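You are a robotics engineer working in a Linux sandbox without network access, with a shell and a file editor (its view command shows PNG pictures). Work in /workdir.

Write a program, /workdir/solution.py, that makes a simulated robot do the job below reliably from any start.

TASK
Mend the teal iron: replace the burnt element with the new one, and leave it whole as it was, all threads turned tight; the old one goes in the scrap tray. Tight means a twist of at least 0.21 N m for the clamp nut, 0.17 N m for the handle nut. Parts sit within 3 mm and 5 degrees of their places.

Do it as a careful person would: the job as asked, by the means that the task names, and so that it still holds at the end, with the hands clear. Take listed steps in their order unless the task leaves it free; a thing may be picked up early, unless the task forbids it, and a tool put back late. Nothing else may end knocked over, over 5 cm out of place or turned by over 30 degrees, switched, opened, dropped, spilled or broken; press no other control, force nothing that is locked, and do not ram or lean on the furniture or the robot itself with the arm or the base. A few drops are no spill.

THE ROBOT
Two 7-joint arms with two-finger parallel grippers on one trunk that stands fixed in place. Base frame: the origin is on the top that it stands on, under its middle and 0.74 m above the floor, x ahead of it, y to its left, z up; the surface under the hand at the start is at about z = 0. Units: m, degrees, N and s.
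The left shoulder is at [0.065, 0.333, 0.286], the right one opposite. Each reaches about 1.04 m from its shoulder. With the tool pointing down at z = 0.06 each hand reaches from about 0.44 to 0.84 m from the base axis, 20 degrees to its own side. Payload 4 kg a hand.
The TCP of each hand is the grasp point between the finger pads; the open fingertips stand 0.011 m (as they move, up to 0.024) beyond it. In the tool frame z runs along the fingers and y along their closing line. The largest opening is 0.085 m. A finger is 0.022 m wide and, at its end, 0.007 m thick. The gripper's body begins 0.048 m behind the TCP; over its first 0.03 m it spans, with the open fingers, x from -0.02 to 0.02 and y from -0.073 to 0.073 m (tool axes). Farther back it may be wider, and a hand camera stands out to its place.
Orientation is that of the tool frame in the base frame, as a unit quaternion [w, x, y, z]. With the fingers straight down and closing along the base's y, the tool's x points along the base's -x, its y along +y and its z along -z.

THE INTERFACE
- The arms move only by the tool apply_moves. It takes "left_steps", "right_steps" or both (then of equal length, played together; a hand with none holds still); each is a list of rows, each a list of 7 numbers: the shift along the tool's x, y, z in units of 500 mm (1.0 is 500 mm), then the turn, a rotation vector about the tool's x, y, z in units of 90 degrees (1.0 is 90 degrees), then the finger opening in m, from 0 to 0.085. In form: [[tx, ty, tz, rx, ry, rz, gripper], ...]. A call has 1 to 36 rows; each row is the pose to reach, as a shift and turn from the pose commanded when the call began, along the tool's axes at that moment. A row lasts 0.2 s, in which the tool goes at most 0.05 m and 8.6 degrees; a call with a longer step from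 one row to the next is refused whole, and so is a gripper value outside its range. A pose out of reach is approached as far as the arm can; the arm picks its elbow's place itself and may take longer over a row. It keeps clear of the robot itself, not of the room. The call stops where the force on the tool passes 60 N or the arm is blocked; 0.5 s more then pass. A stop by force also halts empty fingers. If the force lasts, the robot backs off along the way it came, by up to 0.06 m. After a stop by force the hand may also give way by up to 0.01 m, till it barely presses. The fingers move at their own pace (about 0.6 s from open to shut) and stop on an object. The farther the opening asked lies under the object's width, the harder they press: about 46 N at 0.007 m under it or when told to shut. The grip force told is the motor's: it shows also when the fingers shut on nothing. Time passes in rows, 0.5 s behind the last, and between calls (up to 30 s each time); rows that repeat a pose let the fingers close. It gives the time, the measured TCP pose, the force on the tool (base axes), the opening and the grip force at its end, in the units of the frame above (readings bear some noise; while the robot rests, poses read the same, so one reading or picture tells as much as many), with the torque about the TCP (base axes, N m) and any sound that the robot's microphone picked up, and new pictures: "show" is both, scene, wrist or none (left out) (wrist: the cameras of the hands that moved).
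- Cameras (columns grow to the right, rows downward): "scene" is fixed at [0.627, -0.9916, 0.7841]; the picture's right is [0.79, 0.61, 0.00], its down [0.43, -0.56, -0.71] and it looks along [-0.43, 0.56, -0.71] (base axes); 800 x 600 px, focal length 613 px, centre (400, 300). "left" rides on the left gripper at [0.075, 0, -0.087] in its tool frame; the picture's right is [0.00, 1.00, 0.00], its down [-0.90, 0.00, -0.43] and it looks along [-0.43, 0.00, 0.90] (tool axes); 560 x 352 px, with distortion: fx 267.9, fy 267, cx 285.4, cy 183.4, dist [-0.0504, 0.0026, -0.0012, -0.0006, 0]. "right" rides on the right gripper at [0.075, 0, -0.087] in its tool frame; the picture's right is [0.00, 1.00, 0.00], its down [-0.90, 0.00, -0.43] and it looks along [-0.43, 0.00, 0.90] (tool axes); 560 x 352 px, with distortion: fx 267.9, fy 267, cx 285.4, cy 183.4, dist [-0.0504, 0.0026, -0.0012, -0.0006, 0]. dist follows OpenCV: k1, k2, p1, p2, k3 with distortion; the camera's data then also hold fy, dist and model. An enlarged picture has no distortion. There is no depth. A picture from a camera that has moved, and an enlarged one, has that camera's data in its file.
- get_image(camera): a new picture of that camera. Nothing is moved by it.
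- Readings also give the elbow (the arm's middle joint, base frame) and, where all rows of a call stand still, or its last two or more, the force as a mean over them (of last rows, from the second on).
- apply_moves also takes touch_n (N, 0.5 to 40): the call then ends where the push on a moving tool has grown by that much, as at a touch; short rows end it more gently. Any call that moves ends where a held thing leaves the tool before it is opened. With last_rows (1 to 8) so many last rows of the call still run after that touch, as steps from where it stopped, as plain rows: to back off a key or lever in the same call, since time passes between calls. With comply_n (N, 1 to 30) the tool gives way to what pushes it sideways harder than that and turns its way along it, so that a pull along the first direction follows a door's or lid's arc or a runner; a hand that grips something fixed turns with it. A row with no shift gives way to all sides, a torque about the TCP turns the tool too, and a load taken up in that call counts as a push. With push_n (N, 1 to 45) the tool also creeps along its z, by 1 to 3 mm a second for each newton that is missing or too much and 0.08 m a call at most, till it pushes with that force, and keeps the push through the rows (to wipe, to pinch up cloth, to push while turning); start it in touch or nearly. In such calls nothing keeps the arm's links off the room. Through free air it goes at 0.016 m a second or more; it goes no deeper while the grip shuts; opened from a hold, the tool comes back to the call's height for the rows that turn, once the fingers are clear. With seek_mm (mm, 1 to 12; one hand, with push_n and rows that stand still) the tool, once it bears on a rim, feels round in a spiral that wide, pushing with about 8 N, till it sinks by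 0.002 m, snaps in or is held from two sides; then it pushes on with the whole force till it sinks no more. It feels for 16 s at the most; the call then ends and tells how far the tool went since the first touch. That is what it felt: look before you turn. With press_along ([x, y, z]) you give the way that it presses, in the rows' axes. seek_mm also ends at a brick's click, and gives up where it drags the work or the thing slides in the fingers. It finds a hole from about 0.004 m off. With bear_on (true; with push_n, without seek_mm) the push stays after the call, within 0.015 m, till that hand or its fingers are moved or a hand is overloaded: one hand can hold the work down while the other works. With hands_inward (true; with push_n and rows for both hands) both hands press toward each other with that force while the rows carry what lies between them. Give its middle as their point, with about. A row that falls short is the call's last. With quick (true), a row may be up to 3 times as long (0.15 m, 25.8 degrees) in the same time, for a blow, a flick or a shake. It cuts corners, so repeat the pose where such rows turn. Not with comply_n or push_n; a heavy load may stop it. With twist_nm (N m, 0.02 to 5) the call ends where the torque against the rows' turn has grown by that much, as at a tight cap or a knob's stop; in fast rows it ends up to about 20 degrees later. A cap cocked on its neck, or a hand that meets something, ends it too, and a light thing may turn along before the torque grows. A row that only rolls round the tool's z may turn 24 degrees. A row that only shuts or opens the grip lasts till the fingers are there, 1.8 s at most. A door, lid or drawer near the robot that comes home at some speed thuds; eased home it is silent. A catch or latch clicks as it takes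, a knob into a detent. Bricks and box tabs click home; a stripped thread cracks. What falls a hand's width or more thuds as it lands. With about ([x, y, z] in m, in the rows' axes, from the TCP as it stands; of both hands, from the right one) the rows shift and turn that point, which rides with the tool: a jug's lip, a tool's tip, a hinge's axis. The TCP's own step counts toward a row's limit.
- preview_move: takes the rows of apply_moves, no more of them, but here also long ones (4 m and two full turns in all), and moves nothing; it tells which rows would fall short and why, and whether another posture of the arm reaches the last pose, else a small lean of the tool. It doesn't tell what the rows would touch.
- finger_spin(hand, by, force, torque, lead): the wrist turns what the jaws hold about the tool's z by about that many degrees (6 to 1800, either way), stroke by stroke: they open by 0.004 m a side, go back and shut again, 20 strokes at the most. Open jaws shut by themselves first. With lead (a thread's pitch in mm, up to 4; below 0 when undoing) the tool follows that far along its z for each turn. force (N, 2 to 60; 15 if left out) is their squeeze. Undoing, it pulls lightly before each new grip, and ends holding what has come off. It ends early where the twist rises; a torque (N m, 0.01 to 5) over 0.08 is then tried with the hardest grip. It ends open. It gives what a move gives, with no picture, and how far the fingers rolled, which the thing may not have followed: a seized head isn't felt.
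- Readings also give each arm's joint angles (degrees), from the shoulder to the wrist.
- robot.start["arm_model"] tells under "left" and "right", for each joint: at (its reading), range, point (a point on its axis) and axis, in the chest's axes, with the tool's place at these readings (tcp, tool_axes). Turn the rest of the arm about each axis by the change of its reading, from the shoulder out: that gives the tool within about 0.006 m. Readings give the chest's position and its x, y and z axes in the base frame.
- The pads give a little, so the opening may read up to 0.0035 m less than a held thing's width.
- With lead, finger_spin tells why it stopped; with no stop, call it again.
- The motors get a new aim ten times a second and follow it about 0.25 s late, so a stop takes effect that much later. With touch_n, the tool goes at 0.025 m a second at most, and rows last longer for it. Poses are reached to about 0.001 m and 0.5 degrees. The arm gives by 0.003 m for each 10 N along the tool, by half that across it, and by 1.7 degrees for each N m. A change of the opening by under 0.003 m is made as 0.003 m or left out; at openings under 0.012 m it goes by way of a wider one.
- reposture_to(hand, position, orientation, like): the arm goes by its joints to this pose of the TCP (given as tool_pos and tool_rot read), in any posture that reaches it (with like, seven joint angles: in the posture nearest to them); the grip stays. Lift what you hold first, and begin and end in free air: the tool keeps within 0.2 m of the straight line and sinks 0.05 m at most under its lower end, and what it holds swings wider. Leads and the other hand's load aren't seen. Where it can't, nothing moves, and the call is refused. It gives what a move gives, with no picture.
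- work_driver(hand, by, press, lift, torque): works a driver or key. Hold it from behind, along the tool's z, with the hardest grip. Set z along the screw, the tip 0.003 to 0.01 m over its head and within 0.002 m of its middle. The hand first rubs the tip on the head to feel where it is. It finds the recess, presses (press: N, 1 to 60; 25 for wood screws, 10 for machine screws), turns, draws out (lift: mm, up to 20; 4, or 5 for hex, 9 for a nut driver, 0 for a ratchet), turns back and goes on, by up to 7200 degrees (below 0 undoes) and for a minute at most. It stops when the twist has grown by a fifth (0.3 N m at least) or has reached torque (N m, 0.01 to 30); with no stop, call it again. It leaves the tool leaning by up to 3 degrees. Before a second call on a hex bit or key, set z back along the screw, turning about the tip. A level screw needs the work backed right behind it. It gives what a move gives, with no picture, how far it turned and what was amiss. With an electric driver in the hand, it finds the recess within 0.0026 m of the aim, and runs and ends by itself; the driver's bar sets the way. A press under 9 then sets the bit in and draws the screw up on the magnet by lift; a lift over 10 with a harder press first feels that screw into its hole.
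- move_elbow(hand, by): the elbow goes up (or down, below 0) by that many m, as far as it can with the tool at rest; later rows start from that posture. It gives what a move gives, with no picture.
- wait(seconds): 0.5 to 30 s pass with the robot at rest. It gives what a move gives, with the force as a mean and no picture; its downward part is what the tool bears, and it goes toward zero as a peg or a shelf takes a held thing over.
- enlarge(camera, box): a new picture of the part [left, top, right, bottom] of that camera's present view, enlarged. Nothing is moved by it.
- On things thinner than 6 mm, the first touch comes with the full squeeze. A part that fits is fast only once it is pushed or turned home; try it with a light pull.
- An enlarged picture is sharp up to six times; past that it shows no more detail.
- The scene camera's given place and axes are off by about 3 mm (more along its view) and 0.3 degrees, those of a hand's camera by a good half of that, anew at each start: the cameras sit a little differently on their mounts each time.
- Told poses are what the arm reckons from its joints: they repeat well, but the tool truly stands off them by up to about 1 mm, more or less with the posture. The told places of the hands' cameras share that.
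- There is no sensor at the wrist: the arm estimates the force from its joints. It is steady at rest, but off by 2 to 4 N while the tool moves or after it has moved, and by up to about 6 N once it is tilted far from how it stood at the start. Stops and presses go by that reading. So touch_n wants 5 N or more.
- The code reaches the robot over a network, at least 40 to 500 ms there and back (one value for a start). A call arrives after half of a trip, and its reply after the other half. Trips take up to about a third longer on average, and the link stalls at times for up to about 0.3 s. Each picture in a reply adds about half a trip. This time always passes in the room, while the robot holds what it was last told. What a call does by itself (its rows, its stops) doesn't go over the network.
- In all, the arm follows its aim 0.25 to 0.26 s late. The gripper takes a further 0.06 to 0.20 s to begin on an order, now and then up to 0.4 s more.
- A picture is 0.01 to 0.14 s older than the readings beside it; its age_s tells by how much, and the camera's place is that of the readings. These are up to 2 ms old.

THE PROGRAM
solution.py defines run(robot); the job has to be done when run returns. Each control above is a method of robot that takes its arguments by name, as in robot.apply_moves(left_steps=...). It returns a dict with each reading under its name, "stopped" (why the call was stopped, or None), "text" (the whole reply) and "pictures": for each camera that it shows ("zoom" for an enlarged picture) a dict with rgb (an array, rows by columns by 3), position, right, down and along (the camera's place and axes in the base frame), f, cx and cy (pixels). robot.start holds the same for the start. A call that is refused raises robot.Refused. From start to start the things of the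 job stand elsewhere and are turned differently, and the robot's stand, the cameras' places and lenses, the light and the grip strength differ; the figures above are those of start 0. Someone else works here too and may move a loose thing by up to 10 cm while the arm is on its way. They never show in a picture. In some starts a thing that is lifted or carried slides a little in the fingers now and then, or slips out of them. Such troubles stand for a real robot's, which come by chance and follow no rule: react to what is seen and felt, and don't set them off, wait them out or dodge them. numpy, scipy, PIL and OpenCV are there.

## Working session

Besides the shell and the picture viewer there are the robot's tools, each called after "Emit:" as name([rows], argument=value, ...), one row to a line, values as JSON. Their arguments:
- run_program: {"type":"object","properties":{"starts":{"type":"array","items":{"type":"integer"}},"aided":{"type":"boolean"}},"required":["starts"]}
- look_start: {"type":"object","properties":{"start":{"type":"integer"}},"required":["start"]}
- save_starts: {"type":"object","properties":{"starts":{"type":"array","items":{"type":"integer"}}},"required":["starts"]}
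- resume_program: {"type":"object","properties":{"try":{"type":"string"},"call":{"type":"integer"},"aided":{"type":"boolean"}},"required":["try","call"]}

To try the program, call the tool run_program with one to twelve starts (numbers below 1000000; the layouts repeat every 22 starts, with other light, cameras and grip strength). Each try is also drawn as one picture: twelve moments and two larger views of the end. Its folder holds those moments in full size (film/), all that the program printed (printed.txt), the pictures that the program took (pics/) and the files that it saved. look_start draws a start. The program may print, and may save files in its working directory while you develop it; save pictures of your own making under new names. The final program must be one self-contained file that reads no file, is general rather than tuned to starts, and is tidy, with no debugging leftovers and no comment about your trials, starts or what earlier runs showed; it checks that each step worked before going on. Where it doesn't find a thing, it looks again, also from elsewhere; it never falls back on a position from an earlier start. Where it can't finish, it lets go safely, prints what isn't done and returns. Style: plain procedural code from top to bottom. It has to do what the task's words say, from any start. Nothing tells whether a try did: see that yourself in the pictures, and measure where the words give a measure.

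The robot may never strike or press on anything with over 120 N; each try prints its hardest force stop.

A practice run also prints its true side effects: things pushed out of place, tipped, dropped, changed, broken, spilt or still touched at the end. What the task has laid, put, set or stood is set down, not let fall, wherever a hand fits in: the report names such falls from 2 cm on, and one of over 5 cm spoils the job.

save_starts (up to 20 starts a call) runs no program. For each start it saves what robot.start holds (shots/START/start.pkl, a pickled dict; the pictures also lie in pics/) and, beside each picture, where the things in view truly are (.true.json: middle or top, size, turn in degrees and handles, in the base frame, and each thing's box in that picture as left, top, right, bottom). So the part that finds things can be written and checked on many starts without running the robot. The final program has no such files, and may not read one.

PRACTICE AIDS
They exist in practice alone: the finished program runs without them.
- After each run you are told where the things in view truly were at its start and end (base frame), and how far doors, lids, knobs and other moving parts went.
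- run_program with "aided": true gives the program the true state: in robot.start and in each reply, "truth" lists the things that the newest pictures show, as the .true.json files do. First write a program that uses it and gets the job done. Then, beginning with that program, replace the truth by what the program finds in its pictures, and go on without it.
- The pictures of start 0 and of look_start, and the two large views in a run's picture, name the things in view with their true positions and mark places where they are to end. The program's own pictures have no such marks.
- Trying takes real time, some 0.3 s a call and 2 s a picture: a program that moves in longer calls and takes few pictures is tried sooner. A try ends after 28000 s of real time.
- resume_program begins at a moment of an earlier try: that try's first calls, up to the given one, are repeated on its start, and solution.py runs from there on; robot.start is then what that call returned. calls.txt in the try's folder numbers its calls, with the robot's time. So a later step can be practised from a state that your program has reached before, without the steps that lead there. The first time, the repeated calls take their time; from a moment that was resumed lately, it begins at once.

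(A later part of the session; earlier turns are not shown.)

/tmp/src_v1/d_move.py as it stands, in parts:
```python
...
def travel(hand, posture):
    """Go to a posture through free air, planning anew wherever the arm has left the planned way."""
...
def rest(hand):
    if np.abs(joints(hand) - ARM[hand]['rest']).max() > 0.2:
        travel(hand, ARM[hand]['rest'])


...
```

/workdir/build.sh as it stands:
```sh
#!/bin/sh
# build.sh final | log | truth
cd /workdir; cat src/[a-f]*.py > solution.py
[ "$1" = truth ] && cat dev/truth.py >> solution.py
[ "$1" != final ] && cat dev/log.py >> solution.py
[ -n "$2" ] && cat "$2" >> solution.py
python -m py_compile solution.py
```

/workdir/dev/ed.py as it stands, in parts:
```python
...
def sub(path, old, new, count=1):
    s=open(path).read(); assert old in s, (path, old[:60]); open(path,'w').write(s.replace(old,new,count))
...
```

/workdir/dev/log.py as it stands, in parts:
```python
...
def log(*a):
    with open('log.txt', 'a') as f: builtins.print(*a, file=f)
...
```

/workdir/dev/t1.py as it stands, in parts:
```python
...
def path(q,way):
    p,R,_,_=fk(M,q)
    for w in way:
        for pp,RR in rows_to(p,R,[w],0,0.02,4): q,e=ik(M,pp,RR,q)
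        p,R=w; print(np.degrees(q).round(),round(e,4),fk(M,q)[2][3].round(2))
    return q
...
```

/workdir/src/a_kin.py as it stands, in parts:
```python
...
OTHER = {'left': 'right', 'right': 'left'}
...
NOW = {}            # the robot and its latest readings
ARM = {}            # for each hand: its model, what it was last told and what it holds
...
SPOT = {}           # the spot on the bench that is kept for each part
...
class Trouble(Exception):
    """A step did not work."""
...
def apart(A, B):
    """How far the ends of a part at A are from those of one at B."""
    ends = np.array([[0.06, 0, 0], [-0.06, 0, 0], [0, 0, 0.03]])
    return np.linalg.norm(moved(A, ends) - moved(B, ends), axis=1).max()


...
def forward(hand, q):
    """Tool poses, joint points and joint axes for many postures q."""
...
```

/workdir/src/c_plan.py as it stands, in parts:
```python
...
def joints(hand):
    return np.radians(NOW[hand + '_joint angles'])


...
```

```bash
cd /workdir; cat src/a_kin.py; ls runs/058_start163/pics runs/058_start163/film
```

```text
"""Mend the teal iron: take it apart, swap the element, and put it together again.

Lengths are in m and angles in degrees, but for joint angles (radians). A pose is a 4 x 4 matrix or, where it
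is to be interpolated, the six numbers x, y, z, yaw, pitch, roll. A part's own frame has its origin in the
middle of its bottom face, x toward the iron's tip and z up.
"""
import itertools
import time

import cv2
import numpy as np
from scipy.spatial import cKDTree
from scipy.spatial.distance import cdist
from scipy.spatial.transform import Rotation

HANDS = ('left', 'right')
OTHER = {'left': 'right', 'right': 'left'}
WRIST = 0.3095      # from the wrist joint to the TCP
WIDE = 0.085        # the largest opening
PATIENCE = 45       # the seconds that one search for a route may take

NOW = {}            # the robot and its latest readings
ARM = {}            # for each hand: its model, what it was last told and what it holds
PLACE = {}          # where each thing is
FITTED = set()      # the parts that are on the iron
SPOT = {}           # the spot on the bench that is kept for each part
WANTED = []         # points of the bench over which a hand has to come down low
AVOID = []          # points of the bench where something unknown lies
RANDOM = np.random.default_rng(0)


class Trouble(Exception):
    """A step did not work."""


class Dropped(Trouble):
    """A part has left the fingers."""


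class Stuck(Trouble):
    """A part does not come off."""


# ---------------------------------------------------------------- poses and kinematics

def matrices(poses):
    poses = np.asarray(poses, float)
    flat = poses.reshape(-1, 6)
    T = np.tile(np.eye(4), (len(flat), 1, 1))
    T[:, :3, :3] = Rotation.from_euler('ZYX', flat[:, 3:], degrees=True).as_matrix()
    T[:, :3, 3] = flat[:, :3]
    return T.reshape(poses.shape[:-1] + (4, 4))


def pose(x=0., y=0., z=0., yaw=0., pitch=0., roll=0.):
    return matrices([x, y, z, yaw, pitch, roll])


def numbers(T, near=(0, 0, 0, 0, 0, 180)):
    """The six numbers of poses, with the angles as close as they go to those of near."""
    near = np.asarray(near, float)[..., 3:]
    angles = np.degrees(np.stack([np.arctan2(T[..., 1, 0], T[..., 0, 0]), -np.arcsin(np.clip(T[..., 2, 0], -1, 1)),
                                  np.arctan2(T[..., 2, 1], T[..., 2, 2])], -1))
    return np.concatenate([T[..., :3, 3], near + wrapped(angles - near)], -1)


def wrapped(degrees):
    return (degrees + 180) % 360 - 180


def moved(T, points):
    return points @ np.swapaxes(T[..., :3, :3], -1, -2) + T[..., None, :3, 3]


def raised(six, by):
    return six + np.multiply.outer(by, [0, 0, 1, 0, 0, 0])


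def apart(A, B):
    """How far the ends of a part at A are from those of one at B."""
    ends = np.array([[0.06, 0, 0], [-0.06, 0, 0], [0, 0, 0.03]])
    return np.linalg.norm(moved(A, ends) - moved(B, ends), axis=1).max()


def hovering(six):
    """The pose above a grip from which the hand looks and comes down."""
    return raised(six, np.maximum(0.06, 0.17 - six[..., 2]))


def read_arm(start, hand):
    """The arm's joints as twists in the base frame."""
    model = start['arm_model'][hand]
    chest, tool = np.eye(4), np.eye(4)
    chest[:3, :3], chest[:3, 3] = np.array(start['chest axes']).T, start['chest position']
    tool[:3, :3], tool[:3, 3] = np.array(model['tool_axes']).T, model['tcp']
    points = np.c_[model['point'], np.ones(7)] @ chest.T
    axes = np.array(model['axis']) @ chest[:3, :3].T
    axes /= np.linalg.norm(axes, axis=1)[:, None]
    twists = np.zeros((7, 4, 4))
    twists[:, :3, :3] = np.cross(np.eye(3), axes[:, None])
    twists[:, :3, 3] = np.cross(points[:, :3], axes)
    return dict(at=np.radians(model['at']), limits=np.radians(model['range']).T, points=points, axes=axes,
                twists=twists, tool=chest @ tool, shoulder=points[1, :3], side=1 if hand == 'right' else -1)


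def forward(hand, q):
    """Tool poses, joint points and joint axes for many postures q."""
    arm = ARM[hand]
    change = (q - arm['at'])[..., None, None]
    links = np.eye(4) + np.sin(change) * arm['twists'] + (1 - np.cos(change)) * (arm['twists'] @ arm['twists'])
    for i in range(1, 7):
        links[:, i] = links[:, i - 1] @ links[:, i]
    points = np.einsum('njab,jb->nja', links[:, :, :3], arm['points'])
    axes = np.einsum('njab,jb->nja', links[:, :, :3, :3], arm['axes'])
    return links[:, 6] @ arm['tool'], points, axes


def inverse(hand, goals, q, rounds, fixed=()):
    """The postures that reach the goals from q with the least joint motion, as the robot's do, and their misses."""
    for _ in range(rounds):
        T, points, axes = forward(hand, q)
        turn = np.cross(T[:, :3, :3], goals[:, :3, :3], axis=1).sum(2) / 2
        miss = np.c_[goals[:, :3, 3] - T[:, :3, 3], 0.3 * turn]
        J = np.concatenate([np.cross(axes, T[:, None, :3, 3] - points), 0.3 * axes], 2)
        J[:, list(fixed)] = 0
        step = (J @ np.linalg.solve(J.transpose(0, 2, 1) @ J + 1e-5 * np.eye(6), miss[..., None]))[..., 0]
        q = q + step / np.maximum(1, np.abs(step).max(1) / 0.5)[:, None]
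    return q, np.linalg.norm(miss, axis=1) + np.linalg.norm(T[:, :3, :3] - goals[:, :3, :3], axis=(1, 2)) / 10


def within_limits(hand, q):
    """Whether the postures keep off the joints' ends, with the elbow well bent and not far behind the shoulder."""
    low, high = ARM[hand]['limits'] + np.radians([[3, 3, 3, 10, 3, 3, 4], [-3, -3, -3, -0.7, -3, -3, -4]])
    return ((q > low) & (q < high)).all(-1) & (q[..., 1] > -0.3)


def within_reach(hand, T, spare=0.):
    span = np.linalg.norm(T[..., :3, 3] - WRIST * T[..., :3, 2] - ARM[hand]['shoulder'], axis=-1)
    return (span > 0.24 + spare) & (span < 0.732 - spare)


def postures(hand, goals, swings):
    """For each goal and each swing of the upper arm, the posture with the elbow above the wrist."""
    arm = ARM[hand]
    swing = np.tile(np.radians(swings), len(goals))
    goals = np.repeat(goals, len(swings), axis=0)
    away = goals[:, :3, 3] - WRIST * goals[:, :3, 2] - arm['shoulder']
    bearing = np.arctan2(away[:, 1], away[:, 0])
    q = np.zeros((len(goals), 7)) + [0, 0.5, 0, 1.6, 0, 1.0, 0]
    q[:, 0], q[:, 2] = arm['side'] * bearing + 0.7 * swing, swing
    q[:, 6] = arm['side'] * (np.arctan2(goals[:, 0, 1], -goals[:, 1, 1]) - bearing)
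    q = inverse(hand, goals, q, 14, fixed=[2])[0]
    return (q + np.pi) % (2 * np.pi) - np.pi

runs/058_start163/film:
00_0s.png
01_12s.png
02_20s.png
03_26s.png
04_31s.png
05_40s.png
06_40s.png
07_49s.png
08_58s.png
09_67s.png
10_73s.png
11_78s.png

runs/058_start163/pics:
000_left.json
000_left.png
000_right.json
000_right.png
000_scene.json
000_scene.png
001_zoom.json
001_zoom.png
006_zoom.json
006_zoom.png
010_zoom.json
010_zoom.png
013_zoom.json
013_zoom.png
015_zoom.json
015_zoom.png
018_zoom.json
018_zoom.png
020_zoom.json
020_zoom.png
023_zoom.json
023_zoom.png
029_zoom.json
029_zoom.png
```

```bash
cd /workdir; cat > /tmp/x163.py <<'EOF'

def make_room():
    log('joints', NOW['left_joint angles'], NOW['right_joint angles'])
    raise Trouble('test over')
_swing = swing
def swing(hand, goal, halvings=2):
    log('swing', hand, halvings, np.degrees(joints(hand)).round(1), '->', np.degrees(goal).round(1), 'other', np.degrees(joints(OTHER[hand])).round(1))
    return _swing(hand, goal, halvings)
EOF
./build.sh log /tmp/x163.py; grep -n "def calibrate" -A48 src/e_see.py; grep -n "def locate" -A50 src/e_see.py
```

```text
514:def calibrate(hand):
515-    """Find how far a hand's camera sits from where it is told, by looking at the nuts as the wrist rolls."""
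516-    top = PLACE['sole'] @ pose(z=STUD_TOP)
517-    options = [[numbers(top @ pose(0, 0, 0, yaw, lean, 180) @ pose(z=-0.09))]
518-               for lean in range(0, 55, 9) for yaw in range(0, 360, 20)]
519-    for _ in range(6):
520-        found = first_clear(hand, options, WIDE, obstacles(hand))
521-        if not found:
522-            break
523-        begin(dict(hand=hand, posture=found[1], keys=options[found[0]]), WIDE)
524-        note('sole', fitted(snapshot(hand), 'iron', PLACE['sole'], 0.03)[1])
525-        options, posture, sights = options[found[0] + 3:], joints(hand), []
526-        for roll in np.linspace(-2.5, 2.5, 6) * (1 if posture[6] < 0 else -1):
527-            q = np.r_[posture[:6], roll]
528-            if joint_line_clear(hand, joints(hand), q, obstacles(hand)) and rolled(hand, roll):
529-                view = snapshot(hand, moved(PLACE['sole'], at_height([[-STUD, 0], [STUD, 0]], STUD_TOP)), 0.03)
530-                score, T = fitted_in_air(view, 'nuts', PLACE['sole'], 0.004, 0.012, 2, HANGING * 2)
531-                if score > 0.4:
532-                    sights.append((tool(hand)[:3, :3], T))
533-        if len(sights) > 2:
534-            terms = np.concatenate([np.c_[-turn, np.eye(3, 2)] for turn, _ in sights])
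535-            seen = np.concatenate([T[:3, 3] for _, T in sights])
536-            answer = np.linalg.lstsq(terms, seen, rcond=None)[0]
537-            if np.abs(terms @ answer - seen).max() < 0.002:
538-                ARM[hand]['shift'] += answer[:3]
539-                note('sole', pose(*answer[3:], 0, np.mean([numbers(T, numbers(top))[3] for _, T in sights])))
540-                return
541-    raise Trouble('the %s camera gets no clear sight of the nuts' % hand)
542-
473:def locate(name):
474-    """Search the bench for a thing; the longer that takes, the poorer a fit will do."""
475-    score, T = 0, None
476-    for count, (spot, view) in enumerate(lookouts(PLACE[name][:3, 3] * [1, 1, 0])):
477-        score, T = max([(score, T), *sightings(name, spot, view, count > 0)], key=lambda fit: fit[0])
478-        if score > 0.54 - 0.025 * count:
479-            break
480-    if score < 0.36:
481-        raise Trouble('the %s is nowhere to be seen' % name)
482-    note(name, T @ pose(yaw=180 * (name == 'handle' and T[:3, 0] @ PLACE[name][:3, 0] < 0)))
483-    if name in SEAT:
484-        (FITTED.add if over_iron(name, PLACE[name]) else FITTED.discard)(name)
485-    if name in ROUND and name not in FITTED:
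486-        examine(name)
487-
488-
489-def find_iron():
490-    """Look for the iron with every camera, and then as each wrist rolls round."""
491-    rolling = itertools.product(HANDS, (-2.4, -0.8, 0.8, 2.4))
492-    for camera, roll in [('scene', None), ('left', None), ('right', None), *rolling]:
493-        if roll:
494-            rolled(camera, roll)
495-        score, T = iron_in(snapshot(camera))
496-        if score > 0.41:
497-            return T
498-    raise Trouble('the iron is nowhere to be seen')
499-
500-
501-def find_leaflet():
502-    """Look for the leaflet that stands between the iron and the wall."""
503-    guess, views, starts = PLACE['jig'] @ pose(0, 0.3), [], []
504-    from_hands = (view for _, view in lookouts((guess @ pose(0, -0.1, 0.12))[:3, 3]))
505-    for view in itertools.chain([snapshot('scene')], from_hands):
506-        views.append(view)
507-        starts += searched(view, 'leaflet', guess, 0.16, 24)
508-        score, T = best_fit(views, 'leaflet', [refine(views, 'leaflet', T, LEVEL * 4, 0.008) for T in starts])
509-        if score > 0.5 - 0.04 * len(views):
510-            return T
511-    raise Trouble('the leaflet is nowhere to be seen')
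512-
513-
514-def calibrate(hand):
515-    """Find how far a hand's camera sits from where it is told, by looking at the nuts as the wrist rolls."""
516-    top = PLACE['sole'] @ pose(z=STUD_TOP)
517-    options = [[numbers(top @ pose(0, 0, 0, yaw, lean, 180) @ pose(z=-0.09))]
518-               for lean in range(0, 55, 9) for yaw in range(0, 360, 20)]
519-    for _ in range(6):
520-        found = first_clear(hand, options, WIDE, obstacles(hand))
521-        if not found:
522-            break
523-        begin(dict(hand=hand, posture=found[1], keys=options[found[0]]), WIDE)
```

Emit:
run_program(starts=[163], aided=true)

```text
start 163: the program ran to its end; ended at 78 s after 36 calls; force stops 0; side effects: none; picture: runs/059_start163/film.png
truly, at the start (base frame, m): new element middle [0.311, -0.116, 0.012], turned 81.0 degrees; iron hood middle [0.2, -0.338, 0.039], turned 90.0 degrees; iron handle middle [0.2, -0.342, 0.091], turned 90.0 degrees; heat knob middle [0.2, -0.342, 0.069], turned 90.0 degrees; handle nut middle [0.2, -0.399, 0.127], turned 90.0 degrees; handle nut middle [0.2, -0.285, 0.127], turned 90.0 degrees; scrap tray top [0.215, -0.552, 0.004], turned 85.0 degrees; scrap tray middle [0.215, -0.552, 0.011], turned 85.0 degrees; cockerel latch middle [0.29, -0.74, 0.037], turned 90.0 degrees; blue reel middle [0.3, 0.08, 0.021], turned -90.0 degrees; soleplate middle [0.2, -0.33, 0.07], turned 90.0 degrees
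truly, at the end (base frame, m): new element middle [0.311, -0.116, 0.012], turned 81.0 degrees; iron hood middle [0.2, -0.338, 0.039], turned 90.0 degrees; iron handle middle [0.2, -0.342, 0.091], turned 90.0 degrees; heat knob middle [0.2, -0.342, 0.069], turned 90.0 degrees; handle nut middle [0.2, -0.399, 0.127], turned 90.0 degrees; handle nut middle [0.2, -0.285, 0.127], turned 90.0 degrees; scrap tray top [0.215, -0.552, 0.004], turned 85.0 degrees; soleplate middle [0.2, -0.33, 0.07], turned 90.0 degrees; scrap tray middle [0.215, -0.552, 0.011], turned 85.0 degrees; leaflet middle [-0.136, -0.322, 0.133], turned 82.0 degrees; reel pin middle [0.155, 0.015, 0.044], turned -90.0 degrees; brass nut middle [0.19, -0.73, 0.007], turned -90.0 degrees; grip pillar middle [0.12, -0.73, 0.023], turned -90.0 degrees; cockerel latch middle [0.29, -0.74, 0.037], turned 90.0 degrees; reel pin middle [0.155, 0.065, 0.044], turned -90.0 degrees
Trying again, as the right arm finds no way: it found no way there; nothing moved.
Trying again, as the right arm finds no way: it found no way there; nothing moved.
Stopped, as the right arm finds no way: it found no way there; nothing moved. Not done: take the rear nut off; take the front nut off; take the handle off; take the knob off; take the hood off; take the clamp nut off; take the plate off; scrap the burnt element; fit the new element; fit the plate; fit the clamp nut; fit the hood; fit the knob; fit the handle; fit the front nut; fit the rear nut.
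```

```bash
cd /workdir; cut -c1-280 runs/059_start163/log.txt
```

```text
@@ find_iron sole #1 3s  scores [0.57] [ 0.1953 -0.3456  0.     89.9797  0.      0.    ]  err [-4.7 -4.6  0. ] yaw -0.0 tilt 0
swing left 2 [ 44.6  35.3   3.4  40.2  -2.1 104.5 137.6] -> [-10.   0.   0.  55.   0. 100.   0.] other [  -4.1    5.2   30.3   87.    -2.6   88.6 -145.6]
2 [12] l repos0 {'like': [-10.0, 0.0, 0.0, 55.0, 0.0, 100.0, 0.0]} p[0.4419, 0.3958, 0.6066] a[10.1, -24.9, 180.0] F[3.0, 2.2, -0.8] T-0.42 w0.0852 q[1, 0, 11, 55, 0, 100, 0]  
swing right 2 [  -4.1    5.2   30.2   87.    -2.6   88.6 -145.6] -> [-80.   0.   0.  55.   0. 100.   0.] other [  0.8  -0.3  10.6  55.3   0.2 100.1  -0.2]
3 [20] r repos0 {'like': [-80.0, 0.0, 0.0, 55.0, 0.0, 100.0, 0.0]} p[0.129, -0.7119, 0.606] a[-80.3, -24.9, 180.3] F[2.1, -1.3, 0.0] T-0.28 w0.0852 q[-49, -1, 31, 56, 0, 100, 0]  
@@ find_leaflet leaflet #2 1s  scores [0.6] [-0.1575 -0.3308  0.     82.2923  0.      0.    ]  
swing right 2 [-48.9  -1.   30.6  55.9   0.5 100.   -0.5] -> [-25.8 -12.5   0.  135.2  -7.   63.9 -40.8] other [  0.8  -0.3  10.6  55.2   0.2 100.2  -0.2]
5 [26] r repos0 {'like': [-26.0, -12.0, 0.0, 135.0, -7.0, 64.0, -41.0]} p[0.1999, -0.3585, 0.2213] a[-70.1, 8.8, 180.1] F[0.8, -0.4, -0.7] T-0.11 w0.0852 q[-28, -13, -1, 135, -7, 64, -41]  
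6 [26] r apply1  p[0.1999, -0.3587, 0.2212] a[-70.3, 8.8, 180.1] F[0.8, -0.3, -0.7] T-0.12 w0.0852 q[-28, -13, -1, 135, -7, 64, -40]  
swing right 0 [-27.5 -12.7  -1.3 135.3  -7.2  63.9 -40.5] -> [-27.5 -12.7  -1.3 135.3  -7.2  63.9 -85.9] other [  0.8  -0.3  10.6  55.2   0.2 100.2  -0.2]
8 [31] r repos0 {'like': [-28.0, -13.0, -1.0, 135.0, -7.0, 64.0, -86.0]} p[0.2, -0.3586, 0.2211] a[-116.0, 6.4, 173.7] F[0.1, -0.6, 0.0] T0.12 w0.0852 q[-27, -13, -1, 135, -7, 64, -86]  
swing right 0 [-27.3 -12.6  -1.  135.3  -7.2  63.9 -85.8] -> [-27.3 -12.6  -1.  135.3  -7.2  63.9 -28.6] other [  0.8  -0.3  10.6  55.2   0.2 100.2  -0.2]
10 [35] r repos0 {'like': [-27.0, -13.0, -1.0, 135.0, -7.0, 64.0, -29.0]} p[0.1996, -0.3589, 0.2207] a[-58.6, 8.9, 181.8] F[0.9, -0.5, -1.2] T0.25 w0.0852 q[-26, -12, 0, 135, -7, 64, -29]  
swing right 0 [-25.6 -12.5   0.4 135.3  -7.   63.8 -29.3] -> [-25.6 -12.5   0.4 135.3  -7.   63.8  28.6] other [  0.8  -0.3  10.6  55.2   0.2 100.2  -0.2]
12 [40] r repos0 {'like': [-26.0, -12.0, 0.0, 135.0, -7.0, 64.0, 29.0]} p[0.1995, -0.3592, 0.2205] a[-0.8, 2.9, 188.7] F[-0.1, -0.8, -0.7] T0.01 w0.0852 q[-22, -13, 3, 136, -7, 64, 28]  
swing right 0 [-22.4 -12.7   3.4 135.5  -6.6  63.6  27.8] -> [-22.4 -12.7   3.4 135.5  -6.6  63.6  85.9] other [  0.8  -0.3  10.6  55.2   0.2 100.2  -0.2]
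14 [45] r repos0 {'like': [-22.0, -13.0, 3.0, 136.0, -7.0, 64.0, 86.0]} p[0.1999, -0.3593, 0.2201] a[56.6, -5.6, 187.0] F[0.5, -2.2, -0.9] T0.04 w0.0852 q[-18, -13, 6, 136, -6, 63, 84]  
swing right 0 [-18.5 -12.9   6.1 135.7  -5.9  63.3  84.2] -> [-18.5 -12.9   6.1 135.7  -5.9  63.3 143.2] other [  0.8  -0.3  10.6  55.2   0.2 100.2  -0.2]
16 [49] r repos0 {'like': [-18.0, -13.0, 6.0, 136.0, -6.0, 63.0, 143.0]} p[0.2001, -0.3592, 0.2199] a[115.9, -8.9, 178.8] F[0.1, -0.6, 0.4] T0.03 w0.0852 q[-16, -13, 8, 136, -5, 63, 142]  
@@ calibrate sole #8 3s None scores [0.58, 0.58, 0.39, 0.58, 0.64, 0.64, 0.54, 0.64, 0.75, 0.75, 0.75, 0.75] [ 0.1989 -0.3416  0.     90.0726  0.      0.    ] moved 5.4 err [-1.1 -0.6  0. ] yaw 0.1 tilt 0 [ 0.9558 -1.7245 -1.5494]
swing right 2 [-15.6 -13.    8.4 135.8  -5.4  63.2 142.2] -> [-80.   0.   0.  55.   0. 100.   0.] other [  0.8  -0.3  10.6  55.2   0.2 100.2  -0.2]
18 [58] r repos0 {'like': [-80.0, 0.0, 0.0, 55.0, 0.0, 100.0, 0.0]} p[0.1284, -0.7126, 0.6063] a[-79.7, -25.1, 179.9] F[0.4, -1.5, -0.7] T-0.07 w0.0852 q[-63, -1, 16, 56, 0, 100, 0]  
swing left 2 [  0.8  -0.3  10.6  55.2   0.2 100.2  -0.2] -> [  78.2   63.7    0.    15.4    0.   100.9 -168.3] other [-63.4  -0.6  16.4  55.7   0.3  99.7   0.1]
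19 [68] l repos0 {'like': [78.0, 64.0, 0.0, 15.0, 0.0, 101.0, -168.0]} p[0.1984, -0.3411, 0.2221] a[90.0, 0.2, 179.8] F[1.8, 0.0, 0.4] T-0.09 w0.0852 q[79, 63, 2, 17, -2, 100, -168]  
20 [68] l apply1  p[0.1986, -0.3411, 0.2222] a[90.0, 0.2, 179.8] F[1.8, -0.2, 0.3] T-0.09 w0.0852 q[79, 63, 2, 17, -2, 100, -168]  
swing right 2 [-63.3  -0.6  16.4  55.7   0.3  99.7   0.1] -> [-80.   0.   0.  55.   0. 100.   0.] other [  78.6   62.8    2.3   17.3   -1.9   99.7 -167.9]
REFUSED reposture_to it found no way there; nothing moved
swing right 1 [-63.3  -0.6  16.4  55.7   0.3  99.7   0.1] -> [-71.6  -0.3   8.2  55.4   0.2  99.8   0. ] other [  78.6   62.8    2.3   17.3   -1.9   99.7 -167.9]
22 [71] r repos0 {'like': [-72.0, -0.0, 8.0, 55.0, 0.0, 100.0, 0.0]} p[0.1285, -0.7126, 0.6064] a[-79.7, -25.2, 179.8] F[0.4, -1.4, -0.8] T-0.07 w0.0852 q[-63, -1, 16, 56, 0, 100, 0]  
swing right 1 [-63.3  -0.6  16.4  55.7   0.3  99.7   0.1] -> [-80.   0.   0.  55.   0. 100.   0.] other [  78.6   62.8    2.3   17.3   -1.9   99.7 -167.9]
REFUSED reposture_to it found no way there; nothing moved
swing right 0 [-63.3  -0.6  16.4  55.7   0.3  99.7   0.1] -> [-71.6  -0.3   8.2  55.4   0.2  99.8   0. ] other [  78.6   62.8    2.3   17.3   -1.9   99.7 -167.9]
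23 [72] r repos0 {'like': [-72.0, -0.0, 8.0, 55.0, 0.0, 100.0, 0.0]} p[0.1285, -0.7126, 0.6064] a[-79.7, -25.2, 179.8] F[0.3, -1.5, -0.8] T-0.07 w0.0852 q[-63, -1, 16, 56, 0, 100, 0]  
swing right 0 [-63.3  -0.6  16.4  55.7   0.3  99.7   0.1] -> [-80.   0.   0.  55.   0. 100.   0.] other [  78.6   62.8    2.3   17.3   -1.9   99.7 -167.9]
REFUSED reposture_to it found no way there; nothing moved
>> PRINT Trying again, as the right arm finds no way: it found no way there; nothing moved.
## [72] free_hands
swing right 2 [-63.3  -0.6  16.4  55.7   0.3  99.7   0.1] -> [-80.   0.   0.  55.   0. 100.   0.] other [  78.6   62.8    2.3   17.3   -1.9   99.7 -167.9]
REFUSED reposture_to it found no way there; nothing moved
swing right 1 [-63.3  -0.6  16.4  55.7   0.3  99.7   0.1] -> [-71.6  -0.3   8.2  55.4   0.2  99.8   0. ] other [  78.6   62.8    2.3   17.3   -1.9   99.7 -167.9]
24 [74] r repos0 {'like': [-72.0, -0.0, 8.0, 55.0, 0.0, 100.0, 0.0]} p[0.1285, -0.7126, 0.6064] a[-79.7, -25.2, 179.8] F[0.3, -1.6, -0.8] T-0.06 w0.0852 q[-63, -1, 16, 56, 0, 100, 0]  
swing right 1 [-63.3  -0.6  16.4  55.7   0.3  99.7   0.1] -> [-80.   0.   0.  55.   0. 100.   0.] other [  78.6   62.8    2.3   17.3   -1.9   99.7 -167.9]
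REFUSED reposture_to it found no way there; nothing moved
swing right 0 [-63.3  -0.6  16.4  55.7   0.3  99.7   0.1] -> [-71.6  -0.3   8.2  55.4   0.2  99.8   0. ] other [  78.6   62.8    2.3   17.3   -1.9   99.7 -167.9]
25 [75] r repos0 {'like': [-72.0, -0.0, 8.0, 55.0, 0.0, 100.0, 0.0]} p[0.1285, -0.7126, 0.6064] a[-79.7, -25.2, 179.8] F[0.3, -1.7, -0.9] T-0.07 w0.0852 q[-63, -1, 16, 56, 0, 100, 0]  
swing right 0 [-63.3  -0.6  16.4  55.7   0.3  99.7   0.1] -> [-80.   0.   0.  55.   0. 100.   0.] other [  78.6   62.8    2.3   17.3   -1.9   99.7 -167.9]
REFUSED reposture_to it found no way there; nothing moved
>> PRINT Trying again, as the right arm finds no way: it found no way there; nothing moved.
## [75] free_hands
swing right 2 [-63.3  -0.6  16.4  55.7   0.3  99.7   0.1] -> [-80.   0.   0.  55.   0. 100.   0.] other [  78.6   62.8    2.3   17.3   -1.9   99.7 -167.9]
REFUSED reposture_to it found no way there; nothing moved
swing right 1 [-63.3  -0.6  16.4  55.7   0.3  99.7   0.1] -> [-71.6  -0.3   8.2  55.4   0.2  99.8   0. ] other [  78.6   62.8    2.3   17.3   -1.9   99.7 -167.9]
26 [76] r repos0 {'like': [-72.0, -0.0, 8.0, 55.0, 0.0, 100.0, 0.0]} p[0.1285, -0.7126, 0.6064] a[-79.7, -25.2, 179.8] F[0.4, -1.8, -0.8] T-0.06 w0.0852 q[-63, -1, 16, 56, 0, 100, 0]  
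swing right 1 [-63.3  -0.6  16.4  55.7   0.3  99.7   0.1] -> [-80.   0.   0.  55.   0. 100.   0.] other [  78.6   62.8    2.3   17.3   -1.9   99.7 -167.9]
REFUSED reposture_to it found no way there; nothing moved
swing right 0 [-63.3  -0.6  16.4  55.7   0.3  99.7   0.1] -> [-71.6  -0.3   8.2  55.4   0.2  99.8   0. ] other [  78.6   62.8    2.3   17.3   -1.9   99.7 -167.9]
27 [78] r repos0 {'like': [-72.0, -0.0, 8.0, 55.0, 0.0, 100.0, 0.0]} p[0.1285, -0.7126, 0.6064] a[-79.7, -25.2, 179.8] F[0.4, -1.7, -0.7] T-0.09 w0.0852 q[-63, -1, 16, 56, 0, 100, 0]  
swing right 0 [-63.3  -0.6  16.4  55.7   0.3  99.7   0.1] -> [-80.   0.   0.  55.   0. 100.   0.] other [  78.6   62.8    2.3   17.3   -1.9   99.7 -167.9]
REFUSED reposture_to it found no way there; nothing moved
>> PRINT Stopped, as the right arm finds no way: it found no way there; nothing moved. Not done: take the rear nut off; take the front nut off; take the handle off; take the knob off; take the hood off; take the clamp nut off; take the plate off; scrap the burnt element; fit the 
## [78] free_hands
```

```bash
cd /workdir; grep -c REFUSED runs/*/log.txt | grep -v ":0" ; ls runs/*/log.txt | wc -l; for f in $(ls runs/0[3-5]*/log.txt | grep -v 059); do grep -H -B1 -A2 REFUSED $f | cut -c1-260; done | head -120; cat dev/ed.py; grep -n "rest(\|'rest'\|rest, " src/*.py
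```

```text
runs/010_start4/log.txt:32
runs/028_start12/log.txt:1
runs/032_start12/log.txt:1
runs/033_start24/log.txt:1
runs/035_start8/log.txt:1
runs/036_start44/log.txt:3
runs/037_start28/log.txt:1
runs/037_start44/log.txt:1
runs/038_start28/log.txt:1
runs/038_start44/log.txt:1
runs/042_start59/log.txt:1
runs/047_start72/log.txt:1
runs/053_start134/log.txt:1
runs/059_start163/log.txt:9
99
runs/032_start12/log.txt-17 [36] r repos0 {'like': [-47.0, -33.0, 23.0, 58.0, 20.0, 91.0, 45.0]} p[-0.0533, -0.5857, 0.7579] a[-23.0, -40.0, 132.0] F[0.0, 0.3, 2.2] T-0.11 w0.0851 q[-73, -26, 31, 58, -8, 90, 63]  
runs/032_start12/log.txt:REFUSED reposture_to it found no way there; nothing moved
runs/032_start12/log.txt-18 [43] r repos0 {'like': [44.0, -34.0, -3.0, 86.0, -8.0, 77.0, 106.0]} p[0.1929, -0.1115, 0.6342] a[152.0, 8.0, 129.0] F[0.6, -0.5, 0.8] T0.26 w0.0851 q[44, -34, -3, 86, -8, 77, 106]  
runs/032_start12/log.txt-19 [49] r repos0 {'like': [160.0, -42.0, -37.0, 114.0, -8.0, 65.0, 150.0]} p[-0.1616, -0.4724, 0.4117] a[-15.0, 38.0, 176.0] F[0.2, 0.3, 0.1] T0.06 w0.0851 q[161, -41, -37, 114, -8, 65, 149]  
runs/033_start24/log.txt-17 [31] r repos0 {'like': [-41.0, -33.0, 29.0, 58.0, 20.0, 91.0, 44.0]} p[-0.0661, -0.6082, 0.7419] a[-24.0, -41.0, 136.0] F[0.3, -0.7, -1.0] T-0.11 w0.0848 q[-63, -26, 37, 58, -6, 89, 60]  
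runs/033_start24/log.txt:REFUSED reposture_to it found no way there; nothing moved
runs/033_start24/log.txt-18 [37] r repos0 {'like': [51.0, -30.0, 21.0, 89.0, -19.0, 78.0, 92.0]} p[0.2646, -0.1433, 0.6086] a[135.0, -25.0, 134.0] F[1.3, -0.2, 2.7] T0.22 w0.0848 q[51, -30, 20, 89, -19, 78, 92]  
runs/033_start24/log.txt-19 [43] r repos0 {'like': [165.0, -34.0, 4.0, 119.0, -32.0, 67.0, 124.0]} p[-0.1942, -0.4034, 0.437] a[-75.0, -15.0, 138.0] F[0.0, 1.1, 0.3] T-0.03 w0.0848 q[163, -34, 3, 119, -34, 68, 126]  
runs/035_start8/log.txt-@@ calibrate sole #13 3s None scores [0.54, 0.54, 0.42, 0.54, 0.71, 0.71, 0.7, 0.71, 0.72, 0.72, 0.7, 0.72] [ 0.2    -0.3421  0.     89.8195  0.      0.    ] moved 1.3 err [-0.  -0.1  0. ] yaw -0.2 tilt 0 [-0.3387  1.1687 -2.741 ]
runs/035_start8/log.txt:REFUSED reposture_to it found no way there; nothing moved
runs/035_start8/log.txt-35 [103] l repos0 {'like': [32.0, 29.0, 0.0, 42.0, -5.0, 96.0, 43.0]} p[0.5354, 0.0097, 0.4574] a[-76.1, -13.0, 186.2] F[1.7, -0.9, -0.3] T0.16 w0.0853 q[31, 29, 0, 42, -4, 96, 43]  ['head pan, tilt: [-36.4, 63.3]']
runs/035_start8/log.txt-36 [106] l repos0 {'like': [-10.0, 0.0, 0.0, 55.0, 0.0, 100.0, 0.0]} p[0.4425, 0.3967, 0.6064] a[10.2, -25.2, 179.9] F[2.0, -2.3, 2.5] T0.27 w0.0853 q[-5, 0, 5, 55, 0, 100, 0]  ['head pan, tilt: [-36.4, 63.3]']
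runs/036_start44/log.txt-18 [58] l repos0 {'like': [75.0, 59.0, -1.0, 40.0, -23.0, 53.0, 86.0]} p[0.1639, -0.4917, 0.2041] a[-158.0, -26.1, 206.1] F[2.3, 0.0, 0.7] T-0.1 w0.0851 q[74, 59, -5, 40, -19, 52, 84]  
runs/036_start44/log.txt:REFUSED reposture_to it found no way there; nothing moved
runs/036_start44/log.txt-20 [62] l repos0 {'like': [75.0, 59.0, -3.0, 40.0, -21.0, 52.0, 114.0]} p[0.164, -0.4916, 0.2037] a[176.2, -11.3, 214.4] F[1.0, 0.5, 1.1] T-0.2 w0.0851 q[74, 59, -6, 40, -19, 52, 112]  
runs/036_start44/log.txt:REFUSED reposture_to it found no way there; nothing moved
runs/036_start44/log.txt:REFUSED reposture_to it found no way there; nothing moved
runs/036_start44/log.txt->> PRINT Stopped, as the left arm finds no way: it found no way there; nothing moved. Not done: take the rear nut off; take the front nut off; take the handle off; take the knob off; take the hood off; take the clamp nut off; take the 
runs/036_start44/log.txt-## [62] free_hands
runs/037_start28/log.txt-19 [68] l repos0 {'like': [76.0, 58.0, -0.0, 43.0, -24.0, 51.0, 86.0]} p[0.1629, -0.4869, 0.2036] a[-157.3, -25.4, 206.3] F[0.4, -1.5, 1.9] T-0.04 w0.085 q[76, 58, 0, 43, -24, 50, 86]  
runs/037_start28/log.txt:REFUSED reposture_to it found no way there; nothing moved
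runs/037_start28/log.txt-@@ calibrate sole #8 5s None scores [0.56, 0.55, 0.42, 0.56, 0.74, 0.74, 0.57, 0.74, 0.66, 0.66, 0.57, 0.66] [ 0.1507 -0.5399  0.     89.8323  0.      0.    ] moved 4.8 err [ 0.8  2.1 -0. ] yaw -0.2 tilt 0 [ 0.7674  0.2381 -0.4845]
runs/037_start28/log.txt-21 [73] l repos0 {'like': [54.0, 57.0, 10.0, 40.0, -19.0, 42.0, 94.0]} p[0.5827, -0.3684, 0.2492] a[-139.8, -8.2, 221.6] F[-1.3, -1.3, 0.1] T0.17 w0.085 q[53, 57, 6, 40, -15, 42, 92]  
runs/037_start44/log.txt-18 [55] l repos0 {'like': [75.0, 59.0, -2.0, 41.0, -24.0, 51.0, 86.0]} p[0.1638, -0.4922, 0.2044] a[-157.6, -26.7, 206.2] F[5.6, -2.8, -1.5] T-0.42 w0.0851 q[74, 59, -5, 41, -20, 51, 85]  
runs/037_start44/log.txt:REFUSED reposture_to it found no way there; nothing moved
runs/037_start44/log.txt-@@ calibrate sole #8 5s None scores [0.54, 0.55, 0.4, 0.55, 0.73, 0.73, 0.73, 0.73, 0.68, 0.67, 0.68, 0.68] [ 0.1505 -0.5411  0.     89.8121  0.      0.    ] moved 4.9 err [ 0.5 -0.1  0. ] yaw -0.2 tilt 0 [-0.1467  1.3647  0.2244]
runs/037_start44/log.txt-20 [59] l repos0 {'like': [52.0, 58.0, 4.0, 37.0, -15.0, 43.0, 93.0]} p[0.5864, -0.3714, 0.2449] a[-140.3, -9.2, 221.4] F[2.0, -1.2, 2.4] T-0.01 w0.0851 q[51, 58, 1, 37, -11, 43, 91]  
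runs/038_start28/log.txt-19 [66] l repos0 {'like': [74.0, 57.0, -6.0, 44.0, -19.0, 48.0, 86.0]} p[0.1642, -0.488, 0.2037] a[-158.6, -25.4, 207.6] F[0.1, -1.4, 1.8] T-0.01 w0.085 q[73, 58, -8, 44, -16, 48, 84]  
runs/038_start28/log.txt:REFUSED reposture_to it found no way there; nothing moved
runs/038_start28/log.txt-21 [70] r repos0 {'like': [20.0, 0.0, 0.0, 55.0, 0.0, 100.0, 0.0]} p[0.4243, -0.1956, 0.6062] a[19.8, -25.0, 180.0] F[-0.2, -0.1, -1.0] T-0.08 w0.085 q[-1, 1, -22, 54, 1, 100, 0]  
runs/038_start28/log.txt-22 [80] l repos0 {'like': [68.0, 67.0, -0.0, 30.0, -43.0, 65.0, -107.0]} p[0.1875, -0.4885, 0.196] a[51.5, 45.2, 179.7] F[0.5, -0.3, 2.6] T0.01 w0.085 q[68, 66, 0, 31, -43, 64, -106]  
runs/038_start44/log.txt-19 [57] l repos0 {'like': [75.0, 59.0, -1.0, 39.0, -22.0, 53.0, 86.0]} p[0.1648, -0.4929, 0.2047] a[-158.7, -25.0, 206.0] F[4.1, 0.7, -1.0] T-0.37 w0.0851 q[75, 60, -4, 38, -19, 54, 85]  
runs/038_start44/log.txt:REFUSED reposture_to it found no way there; nothing moved
runs/038_start44/log.txt-@@ calibrate sole #8 5s None scores [0.53, 0.56, 0.43, 0.56, 0.73, 0.73, 0.56, 0.73, 0.68, 0.68, 0.68, 0.68] [ 0.1505 -0.5411  0.     89.8414  0.      0.    ] moved 4.9 err [ 0.5 -0.1  0. ] yaw -0.2 tilt 0 [-0.2289  1.3353  0.2872]
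runs/038_start44/log.txt-21 [61] l repos0 {'like': [53.0, 59.0, 5.0, 35.0, -14.0, 45.0, 93.0]} p[0.588, -0.3727, 0.247] a[-141.0, -7.2, 221.0] F[2.7, -1.9, 0.4] T-0.03 w0.0851 q[52, 59, 2, 35, -10, 45, 92]  
runs/042_start59/log.txt-19 [51] l repos0 {'like': [74.0, 59.0, -2.0, 39.0, -23.0, 54.0, 86.0]} p[0.1723, -0.4879, 0.2052] a[-157.3, -26.0, 205.6] F[0.8, 1.5, -0.4] T-0.08 w0.0851 q[74, 59, -4, 40, -21, 52, 85]  
runs/042_start59/log.txt:REFUSED reposture_to it found no way there; nothing moved
runs/042_start59/log.txt-21 [62] l repos0 {'like': [67.0, 69.0, 0.0, 24.0, -43.0, 69.0, -107.0]} p[0.1946, -0.4891, 0.1958] a[49.4, 45.0, 179.7] F[2.1, 0.8, -2.0] T-0.11 w0.0851 q[67, 69, 1, 24, -44, 69, -107]  
runs/042_start59/log.txt-22 [62] l apply1  p[0.1945, -0.4891, 0.1956] a[49.4, 45.0, 179.7] F[2.0, 0.9, -1.8] T-0.11 w0.0851 q[67, 69, 1, 24, -44, 69, -107]  
runs/047_start72/log.txt-25 [74] l repos0 {'like': [20.0, 0.0, 0.0, 55.0, 0.0, 100.0, 0.0]} p[0.4244, 0.196, 0.606] a[-20.0, -25.0, 180.1] F[2.2, 2.8, -0.6] T-0.12 w0.0851 q[24, 0, 4, 55, 0, 100, 0]  
runs/047_start72/log.txt:REFUSED reposture_to it found no way there; nothing moved
runs/047_start72/log.txt-26 [79] r repos0 {'like': [-39.0, -2.0, -11.0, 91.0, 0.0, 78.0, 78.0]} p[0.3825, -0.503, 0.4078] a[50.2, -2.3, 167.9] F[-2.4, 0.9, -2.3] T0.1 w0.0851 q[-29, -2, 0, 91, 0, 78, 78]  
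runs/047_start72/log.txt-27 [83] r repos0 {'like': [-67.0, -4.0, 0.0, 128.0, -0.0, 56.0, 157.0]} p[0.1504, -0.5414, 0.2219] a[89.7, 0.1, 179.9] F[-0.5, 1.3, -1.7] T0.14 w0.0851 q[-60, -5, 6, 128, 0, 56, 156]  
runs/053_start134/log.txt-## [790] approach knob
runs/053_start134/log.txt:REFUSED reposture_to it found no way there; nothing moved
runs/053_start134/log.txt-236 [794] l repos0 {'like': [32.0, 21.0, -1.0, 66.0, -5.0, 69.0, 11.0]} p[0.5415, -0.0096, 0.416] a[-42.4, -24.4, 179.2] F[2.5, 0.3, 1.7] T-0.14 w0.042 q[32, 21, -1, 66, -4, 70, 10]  
runs/053_start134/log.txt-237 [796] l repos0 {'like': [75.0, 42.0, -0.0, 76.0, -10.0, 39.0, 22.0]} p[0.1992, -0.3349, 0.1701] a[-90.7, -23.9, 180.1] F[2.2, -2.3, 1.6] T-0.12 w0.042 q[74, 42, -2, 76, -8, 39, 20]  
A,B,C,D,E,F=['/workdir/src/'+n for n in ('a_kin.py','b_model.py','c_plan.py','d_move.py','e_see.py','f_job.py')]
def sub(path, old, new, count=1):
    s=open(path).read(); assert old in s, (path, old[:60]); open(path,'w').write(s.replace(old,new,count))
def cut(path, start, end, new=''):
    s=open(path).read(); a=s.index(start); b=s.index(end,a) if end else len(s); open(path,'w').write(s[:a]+new+s[b:])
src/c_plan.py:24:    q, opening = other or (ARM[far]['rest'], WIDE)
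src/d_move.py:116:def rest(hand):
src/d_move.py:117:    if np.abs(joints(hand) - ARM[hand]['rest']).max() > 0.2:
src/d_move.py:118:        travel(hand, ARM[hand]['rest'])
src/d_move.py:125:        rest(OTHER[hand])
src/f_job.py:309:    rest(far)
src/f_job.py:428:        ARM[hand]['rest'] = rest_posture(hand)
src/f_job.py:430:        insist(rest, hand)
src/f_job.py:482:            insist(rest, hand)
```

```bash
cd /workdir; python3 - <<'EOF'
import sys; sys.path.insert(0,'dev')
from ed import *
sub(D, '''def rest(hand):
    if np.abs(joints(hand) - ARM[hand]['rest']).max() > 0.2:
        travel(hand, ARM[hand]['rest'])
''', '''def rest(hand):
    """Put an arm out of the way, unless its hand and elbow are there; the angles of an upright arm don't tell that."""
    T, points, _ = forward(hand, np.array([joints(hand), ARM[hand]['rest']]))
    if max(apart(*T), np.linalg.norm(points[0, 3] - points[1, 3])) > 0.04:
        travel(hand, ARM[hand]['rest'])
''')
EOF
cat > /tmp/xs.py <<'EOF'

def unscrew(name):
    log('SURVEY OK', NOW['left_joint angles'], NOW['right_joint angles'], sorted(SPOT))
    raise Trouble('test over')
EOF
./build.sh log /tmp/xs.py; awk 'length>120' src/*.py; nproc
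```

```text
2
```

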